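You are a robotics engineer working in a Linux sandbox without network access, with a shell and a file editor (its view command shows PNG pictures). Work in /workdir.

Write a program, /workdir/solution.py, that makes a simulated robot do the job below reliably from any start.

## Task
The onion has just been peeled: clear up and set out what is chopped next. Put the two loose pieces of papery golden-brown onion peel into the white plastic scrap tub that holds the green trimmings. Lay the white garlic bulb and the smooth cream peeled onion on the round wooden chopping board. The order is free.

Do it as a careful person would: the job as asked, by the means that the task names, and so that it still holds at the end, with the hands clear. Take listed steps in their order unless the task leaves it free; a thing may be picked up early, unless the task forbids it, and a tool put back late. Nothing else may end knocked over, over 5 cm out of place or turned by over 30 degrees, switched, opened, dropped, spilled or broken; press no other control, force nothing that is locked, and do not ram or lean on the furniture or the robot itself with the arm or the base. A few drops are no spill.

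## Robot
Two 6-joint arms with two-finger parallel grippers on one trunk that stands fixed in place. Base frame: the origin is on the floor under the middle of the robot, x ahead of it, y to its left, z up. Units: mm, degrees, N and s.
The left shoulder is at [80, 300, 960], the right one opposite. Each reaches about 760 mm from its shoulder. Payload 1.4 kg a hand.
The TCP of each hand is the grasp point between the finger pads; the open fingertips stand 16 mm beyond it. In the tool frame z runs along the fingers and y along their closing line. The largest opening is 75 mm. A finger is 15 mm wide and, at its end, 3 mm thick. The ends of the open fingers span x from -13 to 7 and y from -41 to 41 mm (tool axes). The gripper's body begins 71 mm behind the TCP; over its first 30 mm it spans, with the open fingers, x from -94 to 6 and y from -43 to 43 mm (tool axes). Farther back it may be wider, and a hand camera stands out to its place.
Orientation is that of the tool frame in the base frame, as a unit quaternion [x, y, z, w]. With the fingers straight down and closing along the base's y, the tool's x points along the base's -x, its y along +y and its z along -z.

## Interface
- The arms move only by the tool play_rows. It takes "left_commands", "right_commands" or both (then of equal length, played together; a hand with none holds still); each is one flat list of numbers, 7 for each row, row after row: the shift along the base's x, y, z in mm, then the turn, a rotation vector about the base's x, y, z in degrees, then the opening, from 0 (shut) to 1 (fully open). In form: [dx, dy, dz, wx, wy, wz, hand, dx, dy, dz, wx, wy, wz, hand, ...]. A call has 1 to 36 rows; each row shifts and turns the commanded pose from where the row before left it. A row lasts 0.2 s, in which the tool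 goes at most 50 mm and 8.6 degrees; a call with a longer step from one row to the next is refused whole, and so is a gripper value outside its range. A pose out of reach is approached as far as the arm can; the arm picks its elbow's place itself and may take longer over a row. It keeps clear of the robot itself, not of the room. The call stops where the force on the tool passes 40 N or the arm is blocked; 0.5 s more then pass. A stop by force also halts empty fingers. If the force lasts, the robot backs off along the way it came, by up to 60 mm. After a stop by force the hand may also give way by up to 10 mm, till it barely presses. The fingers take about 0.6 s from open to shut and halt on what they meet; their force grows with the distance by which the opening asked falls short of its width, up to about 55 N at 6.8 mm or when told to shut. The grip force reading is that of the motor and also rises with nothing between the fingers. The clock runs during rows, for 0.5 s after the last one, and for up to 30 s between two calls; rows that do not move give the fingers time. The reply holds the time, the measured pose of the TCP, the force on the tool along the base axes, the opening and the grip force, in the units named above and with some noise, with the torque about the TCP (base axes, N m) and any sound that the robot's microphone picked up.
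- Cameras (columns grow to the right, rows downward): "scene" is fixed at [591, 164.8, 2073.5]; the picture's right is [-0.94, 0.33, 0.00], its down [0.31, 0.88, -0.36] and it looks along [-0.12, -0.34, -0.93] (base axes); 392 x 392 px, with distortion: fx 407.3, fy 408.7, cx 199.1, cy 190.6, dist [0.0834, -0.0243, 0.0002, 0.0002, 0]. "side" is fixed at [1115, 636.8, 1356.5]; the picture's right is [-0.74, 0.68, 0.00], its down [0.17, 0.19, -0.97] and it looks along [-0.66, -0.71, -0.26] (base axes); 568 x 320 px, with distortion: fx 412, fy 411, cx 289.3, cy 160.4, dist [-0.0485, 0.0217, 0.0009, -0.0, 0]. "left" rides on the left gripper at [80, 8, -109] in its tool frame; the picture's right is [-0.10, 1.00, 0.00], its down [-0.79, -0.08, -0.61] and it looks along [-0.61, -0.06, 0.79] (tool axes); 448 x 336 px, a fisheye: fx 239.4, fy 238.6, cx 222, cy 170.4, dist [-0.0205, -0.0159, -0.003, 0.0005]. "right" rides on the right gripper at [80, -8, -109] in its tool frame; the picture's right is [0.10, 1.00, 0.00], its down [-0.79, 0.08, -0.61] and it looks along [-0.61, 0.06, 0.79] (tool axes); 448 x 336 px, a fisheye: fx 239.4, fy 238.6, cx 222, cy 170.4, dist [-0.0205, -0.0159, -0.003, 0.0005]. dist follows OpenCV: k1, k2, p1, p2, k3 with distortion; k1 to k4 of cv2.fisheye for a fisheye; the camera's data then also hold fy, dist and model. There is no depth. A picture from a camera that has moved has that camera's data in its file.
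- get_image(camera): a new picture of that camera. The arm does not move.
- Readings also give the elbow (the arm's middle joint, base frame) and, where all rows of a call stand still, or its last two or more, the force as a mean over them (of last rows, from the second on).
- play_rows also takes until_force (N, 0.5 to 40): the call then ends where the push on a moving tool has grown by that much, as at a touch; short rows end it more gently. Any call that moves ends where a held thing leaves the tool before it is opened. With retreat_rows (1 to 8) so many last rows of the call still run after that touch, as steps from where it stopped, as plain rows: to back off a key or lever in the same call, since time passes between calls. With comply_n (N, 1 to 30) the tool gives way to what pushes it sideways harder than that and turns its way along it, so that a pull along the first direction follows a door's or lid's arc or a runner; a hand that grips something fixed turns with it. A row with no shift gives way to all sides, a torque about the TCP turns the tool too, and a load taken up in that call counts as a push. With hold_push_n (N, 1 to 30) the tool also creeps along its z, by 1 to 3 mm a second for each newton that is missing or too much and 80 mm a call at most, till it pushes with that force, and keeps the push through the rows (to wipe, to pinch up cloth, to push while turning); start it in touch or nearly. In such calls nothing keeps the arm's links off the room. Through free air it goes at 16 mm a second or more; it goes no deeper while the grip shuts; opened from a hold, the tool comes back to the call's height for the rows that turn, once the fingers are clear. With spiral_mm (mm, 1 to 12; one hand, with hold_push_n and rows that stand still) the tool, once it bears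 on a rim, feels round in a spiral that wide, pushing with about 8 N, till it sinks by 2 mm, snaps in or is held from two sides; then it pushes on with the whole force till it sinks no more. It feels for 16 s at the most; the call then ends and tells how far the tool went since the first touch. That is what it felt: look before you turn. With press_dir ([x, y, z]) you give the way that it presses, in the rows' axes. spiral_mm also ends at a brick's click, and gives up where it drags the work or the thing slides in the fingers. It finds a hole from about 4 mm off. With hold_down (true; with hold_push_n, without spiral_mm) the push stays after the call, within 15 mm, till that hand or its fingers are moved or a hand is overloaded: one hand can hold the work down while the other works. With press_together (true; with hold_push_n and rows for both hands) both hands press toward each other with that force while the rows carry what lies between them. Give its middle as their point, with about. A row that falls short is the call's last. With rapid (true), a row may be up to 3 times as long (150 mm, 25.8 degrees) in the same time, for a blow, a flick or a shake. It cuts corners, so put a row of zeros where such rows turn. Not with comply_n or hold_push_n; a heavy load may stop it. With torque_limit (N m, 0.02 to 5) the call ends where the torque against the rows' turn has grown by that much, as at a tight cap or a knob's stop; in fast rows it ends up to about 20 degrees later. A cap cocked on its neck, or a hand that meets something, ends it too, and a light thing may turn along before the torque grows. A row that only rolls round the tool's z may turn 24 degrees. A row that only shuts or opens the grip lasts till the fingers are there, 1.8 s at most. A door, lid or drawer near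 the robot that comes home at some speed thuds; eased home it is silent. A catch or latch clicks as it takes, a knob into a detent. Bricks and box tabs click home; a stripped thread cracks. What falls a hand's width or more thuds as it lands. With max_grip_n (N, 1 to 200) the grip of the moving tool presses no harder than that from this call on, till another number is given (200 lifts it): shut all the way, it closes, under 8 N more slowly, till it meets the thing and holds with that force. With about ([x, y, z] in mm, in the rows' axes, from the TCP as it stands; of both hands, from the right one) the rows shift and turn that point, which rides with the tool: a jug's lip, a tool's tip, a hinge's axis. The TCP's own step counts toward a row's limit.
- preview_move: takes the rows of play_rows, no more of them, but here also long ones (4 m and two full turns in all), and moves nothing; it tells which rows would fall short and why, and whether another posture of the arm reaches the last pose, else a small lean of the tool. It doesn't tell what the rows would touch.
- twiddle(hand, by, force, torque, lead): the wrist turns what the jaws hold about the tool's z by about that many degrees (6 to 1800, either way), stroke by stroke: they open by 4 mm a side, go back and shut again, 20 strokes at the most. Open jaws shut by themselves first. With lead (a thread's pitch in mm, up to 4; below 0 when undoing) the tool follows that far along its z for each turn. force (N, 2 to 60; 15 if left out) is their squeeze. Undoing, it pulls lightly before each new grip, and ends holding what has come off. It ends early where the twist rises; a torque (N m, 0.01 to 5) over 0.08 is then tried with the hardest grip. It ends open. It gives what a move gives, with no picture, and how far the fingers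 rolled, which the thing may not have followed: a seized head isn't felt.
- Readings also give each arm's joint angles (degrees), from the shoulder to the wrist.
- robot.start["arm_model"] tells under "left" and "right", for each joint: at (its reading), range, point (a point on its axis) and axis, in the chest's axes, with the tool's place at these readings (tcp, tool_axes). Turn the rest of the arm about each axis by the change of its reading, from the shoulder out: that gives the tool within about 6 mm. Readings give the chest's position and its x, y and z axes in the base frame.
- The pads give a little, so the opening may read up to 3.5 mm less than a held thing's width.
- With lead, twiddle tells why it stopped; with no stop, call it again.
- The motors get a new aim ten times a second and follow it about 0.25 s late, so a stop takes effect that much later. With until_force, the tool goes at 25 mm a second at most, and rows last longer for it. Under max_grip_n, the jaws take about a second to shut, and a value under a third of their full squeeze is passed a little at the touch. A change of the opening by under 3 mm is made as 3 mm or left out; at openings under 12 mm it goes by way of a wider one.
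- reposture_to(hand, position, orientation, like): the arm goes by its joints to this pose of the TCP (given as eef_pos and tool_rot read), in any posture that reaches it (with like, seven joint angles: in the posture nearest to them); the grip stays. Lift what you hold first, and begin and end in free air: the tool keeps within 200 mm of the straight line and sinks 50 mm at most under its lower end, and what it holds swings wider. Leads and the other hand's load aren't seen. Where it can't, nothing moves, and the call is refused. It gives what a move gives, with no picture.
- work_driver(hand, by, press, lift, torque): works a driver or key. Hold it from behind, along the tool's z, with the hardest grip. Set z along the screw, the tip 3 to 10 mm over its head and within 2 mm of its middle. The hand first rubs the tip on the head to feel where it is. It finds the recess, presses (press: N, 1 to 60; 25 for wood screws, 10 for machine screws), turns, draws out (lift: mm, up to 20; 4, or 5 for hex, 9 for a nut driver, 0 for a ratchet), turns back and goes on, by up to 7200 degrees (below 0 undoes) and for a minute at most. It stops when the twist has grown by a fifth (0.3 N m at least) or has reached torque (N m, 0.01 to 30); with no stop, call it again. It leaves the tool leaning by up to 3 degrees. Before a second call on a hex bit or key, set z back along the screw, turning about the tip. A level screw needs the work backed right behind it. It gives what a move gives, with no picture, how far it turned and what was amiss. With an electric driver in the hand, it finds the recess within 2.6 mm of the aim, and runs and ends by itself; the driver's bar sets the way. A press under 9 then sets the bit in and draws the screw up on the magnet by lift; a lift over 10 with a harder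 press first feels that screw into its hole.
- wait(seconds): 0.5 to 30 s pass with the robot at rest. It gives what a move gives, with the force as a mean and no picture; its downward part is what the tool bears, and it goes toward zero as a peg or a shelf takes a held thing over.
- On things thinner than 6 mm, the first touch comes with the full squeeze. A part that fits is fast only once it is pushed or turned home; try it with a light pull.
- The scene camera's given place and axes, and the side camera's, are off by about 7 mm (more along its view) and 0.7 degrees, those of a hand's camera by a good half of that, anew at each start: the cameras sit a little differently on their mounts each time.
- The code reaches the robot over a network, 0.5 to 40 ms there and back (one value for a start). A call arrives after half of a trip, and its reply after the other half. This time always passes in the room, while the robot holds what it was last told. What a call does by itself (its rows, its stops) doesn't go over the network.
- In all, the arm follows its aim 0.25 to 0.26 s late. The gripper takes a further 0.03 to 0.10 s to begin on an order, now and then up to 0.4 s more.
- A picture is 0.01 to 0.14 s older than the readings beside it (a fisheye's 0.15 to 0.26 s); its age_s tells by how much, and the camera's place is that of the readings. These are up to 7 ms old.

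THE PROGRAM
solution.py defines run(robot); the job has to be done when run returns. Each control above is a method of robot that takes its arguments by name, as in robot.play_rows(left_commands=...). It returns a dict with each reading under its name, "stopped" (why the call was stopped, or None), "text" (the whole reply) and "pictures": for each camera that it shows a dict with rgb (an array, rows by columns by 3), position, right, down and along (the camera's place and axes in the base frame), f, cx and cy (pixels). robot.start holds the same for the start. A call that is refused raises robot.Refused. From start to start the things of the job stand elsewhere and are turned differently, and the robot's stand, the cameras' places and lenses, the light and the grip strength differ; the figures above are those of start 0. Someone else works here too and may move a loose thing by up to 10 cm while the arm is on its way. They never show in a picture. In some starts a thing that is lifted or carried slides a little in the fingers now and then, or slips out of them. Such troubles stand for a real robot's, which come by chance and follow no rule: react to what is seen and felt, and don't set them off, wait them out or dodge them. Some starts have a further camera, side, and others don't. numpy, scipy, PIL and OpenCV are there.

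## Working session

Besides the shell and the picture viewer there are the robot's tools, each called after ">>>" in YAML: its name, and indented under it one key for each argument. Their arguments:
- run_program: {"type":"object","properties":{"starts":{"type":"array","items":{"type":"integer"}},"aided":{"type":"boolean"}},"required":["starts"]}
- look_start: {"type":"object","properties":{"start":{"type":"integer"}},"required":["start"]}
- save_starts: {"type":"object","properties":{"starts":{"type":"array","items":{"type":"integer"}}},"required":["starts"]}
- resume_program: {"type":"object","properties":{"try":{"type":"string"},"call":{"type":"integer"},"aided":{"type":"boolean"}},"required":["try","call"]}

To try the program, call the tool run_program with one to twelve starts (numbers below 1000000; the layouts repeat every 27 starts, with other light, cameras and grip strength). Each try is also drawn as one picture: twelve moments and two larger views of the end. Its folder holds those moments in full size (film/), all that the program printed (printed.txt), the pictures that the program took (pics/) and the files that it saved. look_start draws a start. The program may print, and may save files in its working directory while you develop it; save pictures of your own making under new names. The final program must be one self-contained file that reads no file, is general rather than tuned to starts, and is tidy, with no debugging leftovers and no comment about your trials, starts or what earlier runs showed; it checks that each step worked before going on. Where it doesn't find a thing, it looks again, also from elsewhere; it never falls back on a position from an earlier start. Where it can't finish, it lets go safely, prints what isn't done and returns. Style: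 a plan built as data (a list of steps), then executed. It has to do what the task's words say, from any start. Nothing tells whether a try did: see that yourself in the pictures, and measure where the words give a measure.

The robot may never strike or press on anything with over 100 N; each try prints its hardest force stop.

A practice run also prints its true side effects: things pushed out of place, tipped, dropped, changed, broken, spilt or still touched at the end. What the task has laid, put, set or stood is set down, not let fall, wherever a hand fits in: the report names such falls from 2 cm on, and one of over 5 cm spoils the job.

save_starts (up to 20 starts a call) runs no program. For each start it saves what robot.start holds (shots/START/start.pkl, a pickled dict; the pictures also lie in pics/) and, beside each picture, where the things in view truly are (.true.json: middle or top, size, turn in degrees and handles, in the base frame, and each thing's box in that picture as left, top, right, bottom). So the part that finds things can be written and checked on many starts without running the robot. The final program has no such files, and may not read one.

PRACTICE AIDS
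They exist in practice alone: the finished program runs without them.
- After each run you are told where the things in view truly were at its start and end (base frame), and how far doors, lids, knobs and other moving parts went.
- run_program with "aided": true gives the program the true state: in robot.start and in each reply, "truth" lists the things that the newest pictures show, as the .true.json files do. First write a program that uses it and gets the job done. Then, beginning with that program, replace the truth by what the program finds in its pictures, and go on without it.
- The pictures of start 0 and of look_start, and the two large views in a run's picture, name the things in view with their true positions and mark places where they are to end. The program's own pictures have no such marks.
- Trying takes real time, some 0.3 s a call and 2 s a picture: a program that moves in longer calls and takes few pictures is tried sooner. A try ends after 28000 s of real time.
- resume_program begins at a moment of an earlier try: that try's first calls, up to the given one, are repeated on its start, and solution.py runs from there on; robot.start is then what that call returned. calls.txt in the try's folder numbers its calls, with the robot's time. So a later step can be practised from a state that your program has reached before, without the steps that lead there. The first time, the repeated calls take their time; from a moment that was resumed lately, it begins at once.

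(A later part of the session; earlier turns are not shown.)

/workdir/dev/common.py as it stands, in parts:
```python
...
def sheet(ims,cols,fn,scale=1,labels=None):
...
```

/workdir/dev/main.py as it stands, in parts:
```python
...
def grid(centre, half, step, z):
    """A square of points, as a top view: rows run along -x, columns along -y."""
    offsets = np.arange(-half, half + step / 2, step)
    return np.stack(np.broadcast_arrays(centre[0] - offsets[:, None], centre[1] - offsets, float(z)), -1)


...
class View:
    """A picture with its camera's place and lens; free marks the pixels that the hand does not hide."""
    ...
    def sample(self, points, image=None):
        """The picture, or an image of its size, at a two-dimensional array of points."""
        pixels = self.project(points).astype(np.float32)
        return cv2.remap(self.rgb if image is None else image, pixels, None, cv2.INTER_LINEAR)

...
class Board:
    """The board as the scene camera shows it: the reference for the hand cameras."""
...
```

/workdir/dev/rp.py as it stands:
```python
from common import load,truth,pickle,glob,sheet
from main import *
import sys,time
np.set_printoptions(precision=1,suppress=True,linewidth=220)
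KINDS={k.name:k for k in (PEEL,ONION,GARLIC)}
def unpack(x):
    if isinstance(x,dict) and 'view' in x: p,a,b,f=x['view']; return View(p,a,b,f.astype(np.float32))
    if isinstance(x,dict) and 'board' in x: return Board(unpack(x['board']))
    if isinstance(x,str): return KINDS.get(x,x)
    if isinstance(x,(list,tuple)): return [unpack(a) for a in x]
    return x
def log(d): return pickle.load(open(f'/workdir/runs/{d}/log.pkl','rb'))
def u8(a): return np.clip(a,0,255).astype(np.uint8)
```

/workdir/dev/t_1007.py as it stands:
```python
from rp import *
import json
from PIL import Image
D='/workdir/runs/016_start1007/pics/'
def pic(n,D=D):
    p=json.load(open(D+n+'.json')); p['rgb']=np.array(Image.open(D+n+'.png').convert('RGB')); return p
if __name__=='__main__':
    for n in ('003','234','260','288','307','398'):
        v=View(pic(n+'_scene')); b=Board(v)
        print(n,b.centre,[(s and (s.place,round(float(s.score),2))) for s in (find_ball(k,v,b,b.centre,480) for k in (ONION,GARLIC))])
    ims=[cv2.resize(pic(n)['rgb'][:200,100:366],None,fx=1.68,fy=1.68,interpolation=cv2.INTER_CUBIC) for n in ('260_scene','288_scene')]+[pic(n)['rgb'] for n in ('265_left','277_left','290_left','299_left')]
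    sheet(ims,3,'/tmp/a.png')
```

>>> run_program:
  starts: [1012,1013,1014,1015,1016,1017,1018,1019,1020,1021,1022,1034]

```text
start 1012: the program ran to its end; ended at 375 s after 227 calls; force stops 0; side effects: none; picture: runs/017_start1012/film.png
truly, at the start (base frame, mm): onion peel middle [614.0, 371.0, 950.0], turned 8.0 degrees; scrap tub middle [467.0, -125.0, 952.0], turned -121.0 degrees; onion peel middle [532.0, 266.0, 951.0], turned -106.0 degrees; garlic bulb middle [420.0, 560.0, 936.0], turned -90.0 degrees; round chopping board middle [636.0, 400.0, 925.0], turned -155.0 degrees; peeled onion middle [512.0, 118.0, 936.0], turned -89.0 degrees; green onion trimming middle [460.0, 206.0, 912.0], turned -55.0 degrees; dishwasher start button middle [392.0, 170.0, 771.0], slid to -0.0 (shut 0.0, open 2.0); dishwasher program dial middle [383.0, 450.0, 777.0], turned to 0.0 degrees (shut 0.0, open 240.0); green onion trimming middle [453.0, -141.0, 916.0], turned -36.0 degrees; green onion trimming middle [453.0, -115.0, 916.0], turned -26.0 degrees; green onion trimming middle [493.0, -134.0, 916.0], turned -111.0 degrees; dishwasher power button middle [392.0, 510.0, 771.0], slid to -0.0 (shut 0.0, open 2.0); green onion trimming middle [467.0, -103.0, 916.0], turned -41.0 degrees; garlic chip middle [606.0, 316.0, 942.0], turned -72.0 degrees; kitchen scale tare button middle [604.0, -575.0, 929.0], slid to -0.0 (shut 0.0, open 2.0)
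truly, at the end (base frame, mm): onion peel middle [472.0, -137.0, 933.0], turned 26.0 degrees; scrap tub middle [467.0, -125.0, 952.0], turned -121.0 degrees; onion peel middle [467.0, -128.0, 929.0], turned -147.0 degrees; garlic bulb middle [491.0, 401.0, 966.0], turned -89.0 degrees; round chopping board middle [636.0, 400.0, 925.0], turned -155.0 degrees; peeled onion middle [545.0, 308.0, 966.0], turned -66.0 degrees; dishwasher program dial middle [383.0, 450.0, 777.0], turned to 0.0 degrees (shut 0.0, open 240.0); green onion trimming middle [460.0, 206.0, 912.0], turned -55.0 degrees; green onion trimming middle [453.0, -141.0, 916.0], turned -36.0 degrees; green onion trimming middle [453.0, -115.0, 916.0], turned -26.0 degrees; green onion trimming middle [467.0, -102.0, 916.0], turned -41.0 degrees; silicone spatula middle [475.0, 700.0, 916.0], turned 70.0 degrees
truly, parts that move: dishwasher start button slides from 0 (shut) to 2 (open) mm: -0 at the start, -0 to -0 on the way, -0 at the end; dishwasher program dial turns from 0 (shut) to 240 (open) degrees: 0 at the start, 0 to 0 on the way, 0 at the end; dishwasher power button slides from 0 (shut) to 2 (open) mm: -0 at the start, -0 to -0 on the way, -0 at the end; kitchen scale tare button slides from 0 (shut) to 2 (open) mm: -0 at the start, -0 to -0 on the way, -0 at the end; hob front left knob turns from 0 (shut) to 160 (open) degrees: 0 at the start, 0 to 0 on the way, 0 at the end

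start 1013: the program ran to its end; ended at 343 s after 216 calls; force stops 0; side effects: none; picture: runs/017_start1013/film.png
truly, at the start (base frame, mm): onion peel middle [512.0, 175.0, 950.0], turned -177.0 degrees; scrap tub middle [475.0, -197.0, 952.0], turned -138.0 degrees; onion peel middle [544.0, 252.0, 951.0], turned 176.0 degrees; garlic bulb middle [420.0, 460.0, 936.0], turned -90.0 degrees; round chopping board middle [636.0, 300.0, 925.0], turned -155.0 degrees; peeled onion middle [512.0, 18.0, 936.0], turned -89.0 degrees; dishwasher program dial middle [383.0, 350.0, 777.0], turned to 0.0 degrees (shut 0.0, open 240.0); dishwasher power button middle [392.0, 410.0, 771.0], slid to -0.0 (shut 0.0, open 2.0); green onion trimming middle [457.0, -208.0, 916.0], turned -53.0 degrees; green onion trimming middle [465.0, -184.0, 916.0], turned -43.0 degrees; green onion trimming middle [497.0, -214.0, 916.0], turned -129.0 degrees; green onion trimming middle [481.0, -176.0, 916.0], turned -58.0 degrees; green onion trimming middle [460.0, 106.0, 912.0], turned -55.0 degrees; dishwasher start button middle [392.0, 70.0, 771.0], slid to -0.0 (shut 0.0, open 2.0); garlic chip middle [606.0, 216.0, 942.0], turned -72.0 degrees; silicone spatula middle [475.0, 600.0, 916.0], turned 70.0 degrees
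truly, at the end (base frame, mm): onion peel middle [475.0, -201.0, 935.0], turned -167.0 degrees; scrap tub middle [475.0, -197.0, 952.0], turned -138.0 degrees; onion peel middle [481.0, -204.0, 925.0], turned -172.0 degrees; garlic bulb middle [489.0, 318.0, 966.0], turned -89.0 degrees; round chopping board middle [636.0, 300.0, 925.0], turned -155.0 degrees; peeled onion middle [527.0, 223.0, 966.0], turned -67.0 degrees; dishwasher program dial middle [383.0, 350.0, 777.0], turned to 0.0 degrees (shut 0.0, open 240.0); green onion trimming middle [456.0, -209.0, 916.0], turned -53.0 degrees; green onion trimming middle [463.0, -180.0, 916.0], turned -44.0 degrees; silicone spatula middle [475.0, 600.0, 916.0], turned 70.0 degrees; green onion trimming middle [481.0, -175.0, 916.0], turned -58.0 degrees; green onion trimming middle [460.0, 106.0, 912.0], turned -55.0 degrees
truly, parts that move: dishwasher program dial turns from 0 (shut) to 240 (open) degrees: 0 at the start, 0 to 0 on the way, 0 at the end; dishwasher power button slides from 0 (shut) to 2 (open) mm: -0 at the start, -0 to -0 on the way, -0 at the end; dishwasher start button slides from 0 (shut) to 2 (open) mm: -0 at the start, -0 to -0 on the way, -0 at the end; left peninsula cupboard door turns from 0 (shut) to 108 (open) degrees: 0 at the start, 0 to 0 on the way, 0 at the end; hob front left knob turns from 0 (shut) to 160 (open) degrees: 0 at the start, 0 to 0 on the way, 0 at the end

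start 1014: the program ran to its end; ended at 357 s after 215 calls; force stops 0; side effects: none; picture: runs/017_start1014/film.png
truly, at the start (base frame, mm): onion peel middle [543.0, 267.0, 950.0], turned -89.0 degrees; scrap tub middle [447.0, -133.0, 952.0], turned -33.0 degrees; onion peel middle [618.0, 371.0, 951.0], turned -148.0 degrees; garlic bulb middle [420.0, 560.0, 936.0], turned -90.0 degrees; round chopping board middle [636.0, 400.0, 925.0], turned -155.0 degrees; peeled onion middle [512.0, 118.0, 936.0], turned -89.0 degrees; green onion trimming middle [460.0, 206.0, 912.0], turned -55.0 degrees; dishwasher start button middle [392.0, 170.0, 771.0], slid to -0.0 (shut 0.0, open 2.0); dishwasher program dial middle [383.0, 450.0, 777.0], turned to 0.0 degrees (shut 0.0, open 240.0); green onion trimming middle [437.0, -146.0, 916.0], turned 62.0 degrees; green onion trimming middle [425.0, -132.0, 916.0], turned 47.0 degrees; green onion trimming middle [462.0, -148.0, 916.0], turned 52.0 degrees; green onion trimming middle [457.0, -108.0, 916.0], turned -23.0 degrees; dishwasher power button middle [392.0, 510.0, 771.0], slid to -0.0 (shut 0.0, open 2.0); garlic chip middle [606.0, 316.0, 942.0], turned -72.0 degrees; kitchen scale tare button middle [604.0, -575.0, 929.0], slid to -0.0 (shut 0.0, open 2.0)
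truly, at the end (base frame, mm): onion peel middle [443.0, -112.0, 929.0], turned -5.0 degrees; scrap tub middle [447.0, -133.0, 952.0], turned -33.0 degrees; onion peel middle [460.0, -128.0, 924.0], turned -138.0 degrees; garlic bulb middle [496.0, 399.0, 966.0], turned -66.0 degrees; round chopping board middle [636.0, 400.0, 925.0], turned -155.0 degrees; peeled onion middle [538.0, 306.0, 966.0], turned -67.0 degrees; dishwasher program dial middle [383.0, 450.0, 777.0], turned to 0.0 degrees (shut 0.0, open 240.0); green onion trimming middle [460.0, 206.0, 912.0], turned -55.0 degrees; green onion trimming middle [433.0, -155.0, 916.0], turned 58.0 degrees; green onion trimming middle [422.0, -133.0, 916.0], turned 48.0 degrees; green onion trimming middle [464.0, -150.0, 916.0], turned 51.0 degrees; silicone spatula middle [475.0, 700.0, 916.0], turned 70.0 degrees; kitchen scale tare button middle [604.0, -575.0, 929.0], slid to -0.0 (shut 0.0, open 2.0)
truly, parts that move: dishwasher start button slides from 0 (shut) to 2 (open) mm: -0 at the start, -0 to -0 on the way, -0 at the end; dishwasher program dial turns from 0 (shut) to 240 (open) degrees: 0 at the start, 0 to 0 on the way, 0 at the end; dishwasher power button slides from 0 (shut) to 2 (open) mm: -0 at the start, -0 to -0 on the way, -0 at the end; kitchen scale tare button slides from 0 (shut) to 2 (open) mm: -0 at the start, -0 to -0 on the way, -0 at the end; hob front left knob turns from 0 (shut) to 160 (open) degrees: 0 at the start, 0 to 0 on the way, 0 at the end

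start 1015: the program ran to its end; ended at 350 s after 220 calls; force stops 0; side effects: none; picture: runs/017_start1015/film.png
truly, at the start (base frame, mm): onion peel middle [482.0, 314.0, 950.0], turned 125.0 degrees; scrap tub middle [457.0, -238.0, 952.0], turned -100.0 degrees; onion peel middle [599.0, 264.0, 951.0], turned 113.0 degrees; garlic bulb middle [420.0, 460.0, 936.0], turned -90.0 degrees; round chopping board middle [636.0, 300.0, 925.0], turned -155.0 degrees; peeled onion middle [512.0, 18.0, 936.0], turned -89.0 degrees; dishwasher program dial middle [383.0, 350.0, 777.0], turned to 0.0 degrees (shut 0.0, open 240.0); green onion trimming middle [441.0, -234.0, 916.0], turned -5.0 degrees; green onion trimming middle [449.0, -258.0, 916.0], turned -15.0 degrees; green onion trimming middle [449.0, -217.0, 916.0], turned -20.0 degrees; dishwasher power button middle [392.0, 410.0, 771.0], slid to -0.0 (shut 0.0, open 2.0); green onion trimming middle [484.0, -238.0, 916.0], turned -90.0 degrees; green onion trimming middle [460.0, 106.0, 912.0], turned -55.0 degrees; dishwasher start button middle [392.0, 70.0, 771.0], slid to -0.0 (shut 0.0, open 2.0); garlic chip middle [606.0, 216.0, 942.0], turned -72.0 degrees; silicone spatula middle [475.0, 600.0, 916.0], turned 70.0 degrees
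truly, at the end (base frame, mm): onion peel middle [459.0, -245.0, 936.0], turned 180.0 degrees; scrap tub middle [457.0, -238.0, 952.0], turned -100.0 degrees; onion peel middle [472.0, -235.0, 927.0], turned 164.0 degrees; garlic bulb middle [486.0, 295.0, 966.0], turned -90.0 degrees; round chopping board middle [636.0, 300.0, 925.0], turned -155.0 degrees; peeled onion middle [547.0, 206.0, 966.0], turned -69.0 degrees; green onion trimming middle [449.0, -258.0, 916.0], turned -15.0 degrees; green onion trimming middle [441.0, -234.0, 916.0], turned -5.0 degrees; dishwasher program dial middle [383.0, 350.0, 777.0], turned to 0.0 degrees (shut 0.0, open 240.0); green onion trimming middle [449.0, -216.0, 916.0], turned -20.0 degrees; silicone spatula middle [475.0, 600.0, 916.0], turned 70.0 degrees; green onion trimming middle [460.0, 106.0, 912.0], turned -55.0 degrees
truly, parts that move: dishwasher program dial turns from 0 (shut) to 240 (open) degrees: 0 at the start, 0 to 0 on the way, 0 at the end; dishwasher power button slides from 0 (shut) to 2 (open) mm: -0 at the start, -0 to -0 on the way, -0 at the end; dishwasher start button slides from 0 (shut) to 2 (open) mm: -0 at the start, -0 to -0 on the way, -0 at the end; left peninsula cupboard door turns from 0 (shut) to 108 (open) degrees: 0 at the start, 0 to 0 on the way, 0 at the end; hob front left knob turns from 0 (shut) to 160 (open) degrees: 0 at the start, 0 to 0 on the way, 0 at the end

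start 1016: the program ran to its end; ended at 355 s after 222 calls; force stops 0; side effects: none; picture: runs/017_start1016/film.png
truly, at the start (base frame, mm): onion peel middle [482.0, 189.0, 950.0], turned 170.0 degrees; scrap tub middle [454.0, -218.0, 952.0], turned 107.0 degrees; onion peel middle [592.0, 161.0, 951.0], turned -84.0 degrees; garlic bulb middle [420.0, 460.0, 936.0], turned -90.0 degrees; round chopping board middle [636.0, 300.0, 925.0], turned -155.0 degrees; peeled onion middle [512.0, 18.0, 936.0], turned -89.0 degrees; dishwasher program dial middle [383.0, 350.0, 777.0], turned to 0.0 degrees (shut 0.0, open 240.0); green onion trimming middle [430.0, -231.0, 916.0], turned 117.0 degrees; dishwasher power button middle [392.0, 410.0, 771.0], slid to -0.0 (shut 0.0, open 2.0); green onion trimming middle [471.0, -233.0, 916.0], turned -173.0 degrees; green onion trimming middle [452.0, -197.0, 916.0], turned -168.0 degrees; green onion trimming middle [470.0, -214.0, 916.0], turned -158.0 degrees; green onion trimming middle [460.0, 106.0, 912.0], turned -55.0 degrees; dishwasher start button middle [392.0, 70.0, 771.0], slid to -0.0 (shut 0.0, open 2.0); garlic chip middle [606.0, 216.0, 942.0], turned -72.0 degrees; silicone spatula middle [475.0, 600.0, 916.0], turned 70.0 degrees
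truly, at the end (base frame, mm): onion peel middle [438.0, -220.0, 933.0], turned -172.0 degrees; scrap tub middle [454.0, -218.0, 952.0], turned 107.0 degrees; onion peel middle [455.0, -223.0, 927.0], turned -53.0 degrees; garlic bulb middle [489.0, 312.0, 966.0], turned -90.0 degrees; round chopping board middle [636.0, 300.0, 925.0], turned -155.0 degrees; peeled onion middle [529.0, 227.0, 966.0], turned -66.0 degrees; green onion trimming middle [429.0, -231.0, 916.0], turned 118.0 degrees; green onion trimming middle [471.0, -233.0, 916.0], turned -173.0 degrees; dishwasher program dial middle [383.0, 350.0, 777.0], turned to 0.0 degrees (shut 0.0, open 240.0); green onion trimming middle [453.0, -194.0, 916.0], turned -171.0 degrees; green onion trimming middle [473.0, -211.0, 916.0], turned -159.0 degrees; silicone spatula middle [475.0, 600.0, 916.0], turned 70.0 degrees; green onion trimming middle [460.0, 106.0, 912.0], turned -55.0 degrees; salt shaker middle [600.0, 685.0, 954.0], turned -90.0 degrees
truly, parts that move: dishwasher program dial turns from 0 (shut) to 240 (open) degrees: 0 at the start, 0 to 0 on the way, 0 at the end; dishwasher power button slides from 0 (shut) to 2 (open) mm: -0 at the start, -0 to -0 on the way, -0 at the end; dishwasher start button slides from 0 (shut) to 2 (open) mm: -0 at the start, -0 to -0 on the way, -0 at the end; left peninsula cupboard door turns from 0 (shut) to 108 (open) degrees: 0 at the start, 0 to 0 on the way, 0 at the end; hob front left knob turns from 0 (shut) to 160 (open) degrees: 0 at the start, 0 to 0 on the way, 0 at the end

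start 1017: the program ran to its end; ended at 353 s after 219 calls; force stops 0; side effects: none; picture: runs/017_start1017/film.png
truly, at the start (base frame, mm): onion peel middle [459.0, 248.0, 950.0], turned -59.0 degrees; scrap tub middle [450.0, -255.0, 952.0], turned -39.0 degrees; onion peel middle [620.0, 171.0, 951.0], turned -90.0 degrees; garlic bulb middle [420.0, 460.0, 936.0], turned -90.0 degrees; round chopping board middle [636.0, 300.0, 925.0], turned -155.0 degrees; peeled onion middle [512.0, 18.0, 936.0], turned -89.0 degrees; dishwasher program dial middle [383.0, 350.0, 777.0], turned to 0.0 degrees (shut 0.0, open 240.0); dishwasher power button middle [392.0, 410.0, 771.0], slid to -0.0 (shut 0.0, open 2.0); green onion trimming middle [438.0, -267.0, 916.0], turned 56.0 degrees; green onion trimming middle [428.0, -252.0, 916.0], turned 41.0 degrees; green onion trimming middle [464.0, -271.0, 916.0], turned 46.0 degrees; green onion trimming middle [463.0, -231.0, 916.0], turned -29.0 degrees; green onion trimming middle [460.0, 106.0, 912.0], turned -55.0 degrees; dishwasher start button middle [392.0, 70.0, 771.0], slid to -0.0 (shut 0.0, open 2.0); garlic chip middle [606.0, 216.0, 942.0], turned -72.0 degrees; silicone spatula middle [475.0, 600.0, 916.0], turned 70.0 degrees
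truly, at the end (base frame, mm): onion peel middle [461.0, -249.0, 933.0], turned -3.0 degrees; scrap tub middle [450.0, -255.0, 952.0], turned -39.0 degrees; onion peel middle [448.0, -242.0, 926.0], turned -13.0 degrees; garlic bulb middle [490.0, 314.0, 966.0], turned -88.0 degrees; round chopping board middle [636.0, 300.0, 925.0], turned -155.0 degrees; peeled onion middle [525.0, 224.0, 966.0], turned -66.0 degrees; green onion trimming middle [439.0, -269.0, 916.0], turned 55.0 degrees; green onion trimming middle [428.0, -252.0, 916.0], turned 40.0 degrees; green onion trimming middle [464.0, -271.0, 916.0], turned 46.0 degrees; dishwasher program dial middle [383.0, 350.0, 777.0], turned to 0.0 degrees (shut 0.0, open 240.0); silicone spatula middle [475.0, 600.0, 916.0], turned 70.0 degrees; green onion trimming middle [460.0, 106.0, 912.0], turned -55.0 degrees
truly, parts that move: dishwasher program dial turns from 0 (shut) to 240 (open) degrees: 0 at the start, 0 to 0 on the way, 0 at the end; dishwasher power button slides from 0 (shut) to 2 (open) mm: -0 at the start, -0 to -0 on the way, -0 at the end; dishwasher start button slides from 0 (shut) to 2 (open) mm: -0 at the start, -0 to -0 on the way, -0 at the end; left peninsula cupboard door turns from 0 (shut) to 108 (open) degrees: 0 at the start, 0 to 0 on the way, 0 at the end; hob front left knob turns from 0 (shut) to 160 (open) degrees: 0 at the start, 0 to 0 on the way, 0 at the end

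start 1018: the program ran to its end; ended at 314 s after 187 calls; force stops 0; side effects: none; picture: runs/017_start1018/film.png
truly, at the start (base frame, mm): onion peel middle [588.0, 137.0, 950.0], turned 161.0 degrees; scrap tub middle [470.0, -294.0, 952.0], turned 150.0 degrees; onion peel middle [514.0, 34.0, 951.0], turned -22.0 degrees; garlic bulb middle [420.0, 310.0, 936.0], turned -90.0 degrees; round chopping board middle [636.0, 150.0, 925.0], turned -155.0 degrees; peeled onion middle [512.0, -132.0, 936.0], turned -89.0 degrees; dishwasher power button middle [392.0, 260.0, 771.0], slid to -0.0 (shut 0.0, open 2.0); green onion trimming middle [454.0, -280.0, 916.0], turned -125.0 degrees; green onion trimming middle [461.0, -320.0, 916.0], turned 160.0 degrees; dishwasher program dial middle [383.0, 200.0, 777.0], turned to 0.0 degrees (shut 0.0, open 240.0); green onion trimming middle [479.0, -280.0, 916.0], turned -115.0 degrees; green onion trimming middle [492.0, -293.0, 916.0], turned -130.0 degrees; silicone spatula middle [475.0, 450.0, 916.0], turned 70.0 degrees; dishwasher start button middle [392.0, -80.0, 771.0], slid to -0.0 (shut 0.0, open 2.0); green onion trimming middle [460.0, -44.0, 912.0], turned -55.0 degrees; salt shaker middle [600.0, 535.0, 954.0], turned -90.0 degrees
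truly, at the end (base frame, mm): onion peel middle [461.0, -297.0, 936.0], turned -172.0 degrees; scrap tub middle [470.0, -294.0, 952.0], turned 150.0 degrees; onion peel middle [468.0, -304.0, 924.0], turned -25.0 degrees; garlic bulb middle [488.0, 160.0, 966.0], turned -104.0 degrees; round chopping board middle [636.0, 150.0, 925.0], turned -155.0 degrees; peeled onion middle [531.0, 71.0, 966.0], turned -71.0 degrees; silicone spatula middle [475.0, 450.0, 916.0], turned 70.0 degrees; green onion trimming middle [461.0, -321.0, 916.0], turned 160.0 degrees; green onion trimming middle [450.0, -276.0, 916.0], turned -133.0 degrees; green onion trimming middle [479.0, -277.0, 916.0], turned -115.0 degrees; green onion trimming middle [492.0, -293.0, 916.0], turned -130.0 degrees; dishwasher program dial middle [383.0, 200.0, 777.0], turned to 0.0 degrees (shut 0.0, open 240.0); salt shaker middle [600.0, 535.0, 954.0], turned -90.0 degrees; hob front left knob middle [540.0, 665.0, 930.0], turned to 0.0 degrees (shut 0.0, open 160.0)
truly, parts that move: dishwasher power button slides from 0 (shut) to 2 (open) mm: -0 at the start, -0 to -0 on the way, -0 at the end; dishwasher program dial turns from 0 (shut) to 240 (open) degrees: 0 at the start, 0 to 0 on the way, 0 at the end; dishwasher start button slides from 0 (shut) to 2 (open) mm: -0 at the start, -0 to -0 on the way, -0 at the end; hob front left knob turns from 0 (shut) to 160 (open) degrees: 0 at the start, 0 to 0 on the way, 0 at the end

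start 1019: the program ran to its end; ended at 230 s after 148 calls; force stops 0; side effects: none; picture: runs/017_start1019/film.png
truly, at the start (base frame, mm): onion peel middle [514.0, 279.0, 950.0], turned -35.0 degrees; scrap tub middle [459.0, -27.0, 952.0], turned 141.0 degrees; onion peel middle [620.0, 271.0, 951.0], turned -90.0 degrees; garlic bulb middle [420.0, 560.0, 936.0], turned -90.0 degrees; round chopping board middle [636.0, 400.0, 925.0], turned -155.0 degrees; peeled onion middle [512.0, 118.0, 936.0], turned -89.0 degrees; green onion trimming middle [460.0, 206.0, 912.0], turned -55.0 degrees; dishwasher start button middle [392.0, 170.0, 771.0], slid to -0.0 (shut 0.0, open 2.0); dishwasher program dial middle [383.0, 450.0, 777.0], turned to 0.0 degrees (shut 0.0, open 240.0); dishwasher power button middle [392.0, 510.0, 771.0], slid to -0.0 (shut 0.0, open 2.0); green onion trimming middle [446.0, -51.0, 916.0], turned 151.0 degrees; green onion trimming middle [445.0, -11.0, 916.0], turned -133.0 degrees; green onion trimming middle [481.0, -30.0, 916.0], turned -139.0 degrees; green onion trimming middle [470.0, -15.0, 916.0], turned -124.0 degrees; kitchen scale tare button middle [604.0, -575.0, 929.0], slid to -0.0 (shut 0.0, open 2.0); bag of flour middle [619.0, -335.0, 614.0], turned -85.0 degrees
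truly, at the end (base frame, mm): onion peel middle [465.0, -30.0, 935.0], turned -31.0 degrees; scrap tub middle [459.0, -27.0, 952.0], turned 141.0 degrees; onion peel middle [478.0, -30.0, 929.0], turned 129.0 degrees; garlic bulb middle [487.0, 398.0, 966.0], turned -73.0 degrees; round chopping board middle [636.0, 400.0, 925.0], turned -155.0 degrees; peeled onion middle [543.0, 279.0, 966.0], turned -69.0 degrees; dishwasher program dial middle [383.0, 450.0, 777.0], turned to 0.0 degrees (shut 0.0, open 240.0); green onion trimming middle [460.0, 206.0, 912.0], turned -55.0 degrees; garlic chip middle [606.0, 316.0, 942.0], turned -72.0 degrees; silicone spatula middle [475.0, 700.0, 916.0], turned 70.0 degrees; green onion trimming middle [447.0, -51.0, 916.0], turned 151.0 degrees
truly, parts that move: dishwasher start button slides from 0 (shut) to 2 (open) mm: -0 at the start, -0 to -0 on the way, -0 at the end; dishwasher program dial turns from 0 (shut) to 240 (open) degrees: 0 at the start, 0 to 0 on the way, 0 at the end; dishwasher power button slides from 0 (shut) to 2 (open) mm: -0 at the start, -0 to -0 on the way, -0 at the end; kitchen scale tare button slides from 0 (shut) to 2 (open) mm: -0 at the start, -0 to -0 on the way, -0 at the end; hob front left knob turns from 0 (shut) to 160 (open) degrees: 0 at the start, 0 to 0 on the way, 0 at the end

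start 1020: the program ran to its end; ended at 353 s after 226 calls; force stops 0; side effects: none; picture: runs/017_start1020/film.png
truly, at the start (base frame, mm): onion peel middle [484.0, 189.0, 950.0], turned -20.0 degrees; scrap tub middle [465.0, -197.0, 952.0], turned -56.0 degrees; onion peel middle [603.0, 276.0, 951.0], turned 133.0 degrees; garlic bulb middle [420.0, 460.0, 936.0], turned -90.0 degrees; round chopping board middle [636.0, 300.0, 925.0], turned -155.0 degrees; peeled onion middle [512.0, 18.0, 936.0], turned -89.0 degrees; dishwasher program dial middle [383.0, 350.0, 777.0], turned to 0.0 degrees (shut 0.0, open 240.0); green onion trimming middle [450.0, -205.0, 916.0], turned 39.0 degrees; green onion trimming middle [445.0, -188.0, 916.0], turned 24.0 degrees; dishwasher power button middle [392.0, 410.0, 771.0], slid to -0.0 (shut 0.0, open 2.0); green onion trimming middle [473.0, -217.0, 916.0], turned 29.0 degrees; green onion trimming middle [484.0, -178.0, 916.0], turned -46.0 degrees; green onion trimming middle [460.0, 106.0, 912.0], turned -55.0 degrees; dishwasher start button middle [392.0, 70.0, 771.0], slid to -0.0 (shut 0.0, open 2.0); garlic chip middle [606.0, 216.0, 942.0], turned -72.0 degrees; silicone spatula middle [475.0, 600.0, 916.0], turned 70.0 degrees
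truly, at the end (base frame, mm): onion peel middle [468.0, -192.0, 935.0], turned 23.0 degrees; scrap tub middle [465.0, -197.0, 952.0], turned -56.0 degrees; onion peel middle [469.0, -209.0, 928.0], turned -167.0 degrees; garlic bulb middle [489.0, 299.0, 966.0], turned -92.0 degrees; round chopping board middle [636.0, 300.0, 925.0], turned -155.0 degrees; peeled onion middle [548.0, 210.0, 966.0], turned -68.0 degrees; green onion trimming middle [450.0, -204.0, 916.0], turned 42.0 degrees; dishwasher program dial middle [383.0, 350.0, 777.0], turned to 0.0 degrees (shut 0.0, open 240.0); green onion trimming middle [445.0, -188.0, 916.0], turned 24.0 degrees; green onion trimming middle [476.0, -221.0, 916.0], turned 32.0 degrees; green onion trimming middle [484.0, -178.0, 916.0], turned -46.0 degrees; silicone spatula middle [475.0, 600.0, 916.0], turned 70.0 degrees; green onion trimming middle [460.0, 106.0, 912.0], turned -55.0 degrees
truly, parts that move: dishwasher program dial turns from 0 (shut) to 240 (open) degrees: 0 at the start, 0 to 0 on the way, 0 at the end; dishwasher power button slides from 0 (shut) to 2 (open) mm: -0 at the start, -0 to -0 on the way, -0 at the end; dishwasher start button slides from 0 (shut) to 2 (open) mm: -0 at the start, -0 to -0 on the way, -0 at the end; left peninsula cupboard door turns from 0 (shut) to 108 (open) degrees: 0 at the start, 0 to 0 on the way, 0 at the end; hob front left knob turns from 0 (shut) to 160 (open) degrees: 0 at the start, 0 to 0 on the way, 0 at the end

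start 1021: the program ran to its end; ended at 293 s after 185 calls; force stops 0; side effects: none; picture: runs/017_start1021/film.png
truly, at the start (base frame, mm): onion peel middle [526.0, 411.0, 950.0], turned -126.0 degrees; scrap tub middle [445.0, -53.0, 952.0], turned 151.0 degrees; onion peel middle [578.0, 264.0, 951.0], turned -53.0 degrees; garlic bulb middle [420.0, 560.0, 936.0], turned -90.0 degrees; round chopping board middle [636.0, 400.0, 925.0], turned -155.0 degrees; peeled onion middle [512.0, 118.0, 936.0], turned -89.0 degrees; green onion trimming middle [436.0, -79.0, 916.0], turned 161.0 degrees; green onion trimming middle [429.0, -39.0, 916.0], turned -124.0 degrees; green onion trimming middle [467.0, -52.0, 916.0], turned -129.0 degrees; green onion trimming middle [454.0, -39.0, 916.0], turned -114.0 degrees; silicone spatula middle [475.0, 700.0, 916.0], turned 70.0 degrees; kitchen scale tare button middle [604.0, -575.0, 929.0], slid to -0.0 (shut 0.0, open 2.0); bag of flour middle [619.0, -335.0, 614.0], turned -85.0 degrees; left peninsula cupboard door middle [431.0, -108.0, 511.0], turned to 0.0 degrees (shut 0.0, open 108.0); kitchen scale middle [690.0, -520.0, 919.0], turned -90.0 degrees; salt shaker middle [600.0, 785.0, 954.0], turned -90.0 degrees
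truly, at the end (base frame, mm): onion peel middle [447.0, -62.0, 932.0], turned 172.0 degrees; scrap tub middle [445.0, -53.0, 952.0], turned 151.0 degrees; onion peel middle [444.0, -68.0, 924.0], turned -1.0 degrees; garlic bulb middle [490.0, 396.0, 966.0], turned -84.0 degrees; round chopping board middle [636.0, 400.0, 925.0], turned -155.0 degrees; peeled onion middle [545.0, 308.0, 966.0], turned -67.0 degrees; dishwasher program dial middle [383.0, 450.0, 777.0], turned to 0.0 degrees (shut 0.0, open 240.0); green onion trimming middle [460.0, 206.0, 912.0], turned -55.0 degrees; green onion trimming middle [433.0, -84.0, 916.0], turned 157.0 degrees; silicone spatula middle [475.0, 700.0, 916.0], turned 70.0 degrees; green onion trimming middle [429.0, -39.0, 916.0], turned -124.0 degrees
truly, parts that move: kitchen scale tare button slides from 0 (shut) to 2 (open) mm: -0 at the start, -0 to -0 on the way, -0 at the end; left peninsula cupboard door turns from 0 (shut) to 108 (open) degrees: 0 at the start, 0 to 0 on the way, 0 at the end; dishwasher start button slides from 0 (shut) to 2 (open) mm: -0 at the start, -0 to -0 on the way, -0 at the end; dishwasher program dial turns from 0 (shut) to 240 (open) degrees: 0 at the start, 0 to 0 on the way, 0 at the end; hob front left knob turns from 0 (shut) to 160 (open) degrees: 0 at the start, 0 to 0 on the way, 0 at the end; dishwasher power button slides from 0 (shut) to 2 (open) mm: -0 at the start, -0 to -0 on the way, -0 at the end

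start 1022: the program ran to its end; ended at 357 s after 226 calls; force stops 0; side effects: none; picture: runs/017_start1022/film.png
truly, at the start (base frame, mm): onion peel middle [482.0, 296.0, 950.0], turned -178.0 degrees; scrap tub middle [460.0, -234.0, 952.0], turned 58.0 degrees; onion peel middle [613.0, 256.0, 951.0], turned -90.0 degrees; garlic bulb middle [420.0, 460.0, 936.0], turned -90.0 degrees; round chopping board middle [636.0, 300.0, 925.0], turned -155.0 degrees; peeled onion middle [512.0, 18.0, 936.0], turned -89.0 degrees; dishwasher program dial middle [383.0, 350.0, 777.0], turned to 0.0 degrees (shut 0.0, open 240.0); green onion trimming middle [434.0, -224.0, 916.0], turned 67.0 degrees; green onion trimming middle [460.0, -256.0, 916.0], turned 138.0 degrees; dishwasher power button middle [392.0, 410.0, 771.0], slid to -0.0 (shut 0.0, open 2.0); green onion trimming middle [473.0, -244.0, 916.0], turned 153.0 degrees; green onion trimming middle [475.0, -218.0, 916.0], turned 143.0 degrees; green onion trimming middle [460.0, 106.0, 912.0], turned -55.0 degrees; dishwasher start button middle [392.0, 70.0, 771.0], slid to -0.0 (shut 0.0, open 2.0); garlic chip middle [606.0, 216.0, 942.0], turned -72.0 degrees; silicone spatula middle [475.0, 600.0, 916.0], turned 70.0 degrees
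truly, at the end (base frame, mm): onion peel middle [459.0, -251.0, 929.0], turned 171.0 degrees; scrap tub middle [461.0, -234.0, 952.0], turned 57.0 degrees; onion peel middle [457.0, -222.0, 925.0], turned -176.0 degrees; garlic bulb middle [506.0, 299.0, 966.0], turned -91.0 degrees; round chopping board middle [636.0, 300.0, 925.0], turned -155.0 degrees; peeled onion middle [564.0, 193.0, 966.0], turned -69.0 degrees; green onion trimming middle [461.0, -257.0, 916.0], turned 140.0 degrees; green onion trimming middle [428.0, -218.0, 916.0], turned 68.0 degrees; green onion trimming middle [478.0, -246.0, 916.0], turned 149.0 degrees; green onion trimming middle [476.0, -217.0, 916.0], turned 141.0 degrees; silicone spatula middle [475.0, 600.0, 916.0], turned 70.0 degrees; green onion trimming middle [460.0, 106.0, 912.0], turned -55.0 degrees
truly, parts that move: dishwasher program dial turns from 0 (shut) to 240 (open) degrees: 0 at the start, 0 to 0 on the way, 0 at the end; dishwasher power button slides from 0 (shut) to 2 (open) mm: -0 at the start, -0 to -0 on the way, -0 at the end; dishwasher start button slides from 0 (shut) to 2 (open) mm: -0 at the start, -0 to -0 on the way, -0 at the end; left peninsula cupboard door turns from 0 (shut) to 108 (open) degrees: 0 at the start, 0 to 0 on the way, 0 at the end

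start 1034: the program ran to its end; ended at 348 s after 221 calls; force stops 0; side effects: none; picture: runs/017_start1034/film.png
truly, at the start (base frame, mm): onion peel middle [576.0, 319.0, 950.0], turned 121.0 degrees; scrap tub middle [402.0, -136.0, 952.0], turned -32.0 degrees; onion peel middle [519.0, 215.0, 951.0], turned -175.0 degrees; garlic bulb middle [370.0, 510.0, 936.0], turned -90.0 degrees; round chopping board middle [586.0, 350.0, 925.0], turned -155.0 degrees; peeled onion middle [462.0, 68.0, 936.0], turned -89.0 degrees; green onion trimming middle [410.0, 156.0, 912.0], turned -55.0 degrees; dishwasher program dial middle [333.0, 400.0, 777.0], turned to 0.0 degrees (shut 0.0, open 240.0); green onion trimming middle [392.0, -149.0, 916.0], turned 63.0 degrees; kitchen scale tare button middle [554.0, -625.0, 929.0], slid to -0.0 (shut 0.0, open 2.0); green onion trimming middle [380.0, -136.0, 916.0], turned 48.0 degrees; green onion trimming middle [418.0, -151.0, 916.0], turned 53.0 degrees; green onion trimming middle [412.0, -110.0, 916.0], turned -23.0 degrees; silicone spatula middle [425.0, 650.0, 916.0], turned 70.0 degrees; kitchen scale middle [640.0, -570.0, 919.0], turned -90.0 degrees
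truly, at the end (base frame, mm): onion peel middle [407.0, -122.0, 931.0], turned -173.0 degrees; scrap tub middle [402.0, -136.0, 952.0], turned -32.0 degrees; onion peel middle [408.0, -134.0, 927.0], turned -175.0 degrees; garlic bulb middle [439.0, 350.0, 966.0], turned -91.0 degrees; round chopping board middle [586.0, 350.0, 925.0], turned -155.0 degrees; peeled onion middle [493.0, 256.0, 966.0], turned -65.0 degrees; dishwasher program dial middle [333.0, 400.0, 777.0], turned to 0.0 degrees (shut 0.0, open 240.0); green onion trimming middle [391.0, -149.0, 916.0], turned 62.0 degrees; green onion trimming middle [378.0, -134.0, 916.0], turned 52.0 degrees; green onion trimming middle [418.0, -151.0, 916.0], turned 53.0 degrees; green onion trimming middle [410.0, 156.0, 912.0], turned -55.0 degrees; silicone spatula middle [425.0, 650.0, 916.0], turned 70.0 degrees; kitchen scale tare button middle [554.0, -625.0, 929.0], slid to -0.0 (shut 0.0, open 2.0); salt shaker middle [550.0, 735.0, 954.0], turned -90.0 degrees
truly, parts that move: dishwasher program dial turns from 0 (shut) to 240 (open) degrees: 0 at the start, 0 to 0 on the way, 0 at the end; kitchen scale tare button slides from 0 (shut) to 2 (open) mm: -0 at the start, -0 to -0 on the way, -0 at the end; dishwasher start button slides from 0 (shut) to 2 (open) mm: -0 at the start, -0 to -0 on the way, -0 at the end; dishwasher power button slides from 0 (shut) to 2 (open) mm: -0 at the start, -0 to -0 on the way, -0 at the end; hob front left knob turns from 0 (shut) to 160 (open) degrees: 0 at the start, 0 to 0 on the way, 0 at the end
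```

```bash
cd /workdir/dev; cat > t_ends.py <<'E'
from t_1007 import *
import os
ims=[];lab=[]
for d in sorted(glob.glob('/workdir/runs/%s_*'%sys.argv[1])):
    f=sorted(glob.glob(d+'/pics/*_scene.png'))[-1]; v=View(pic(os.path.basename(f)[:-4],d+'/pics/')); b=Board(v)
    ims.append(u8(v.sample(grid(b.centre-[60,190,0],440,2,950))[90:350])); lab.append(d[-4:])
sheet(ims,3,'/tmp/a.png',1,lab)
E
python3 t_ends.py 017; cat ../runs/017_*/printed.txt | wc -c
```

```text
0
```

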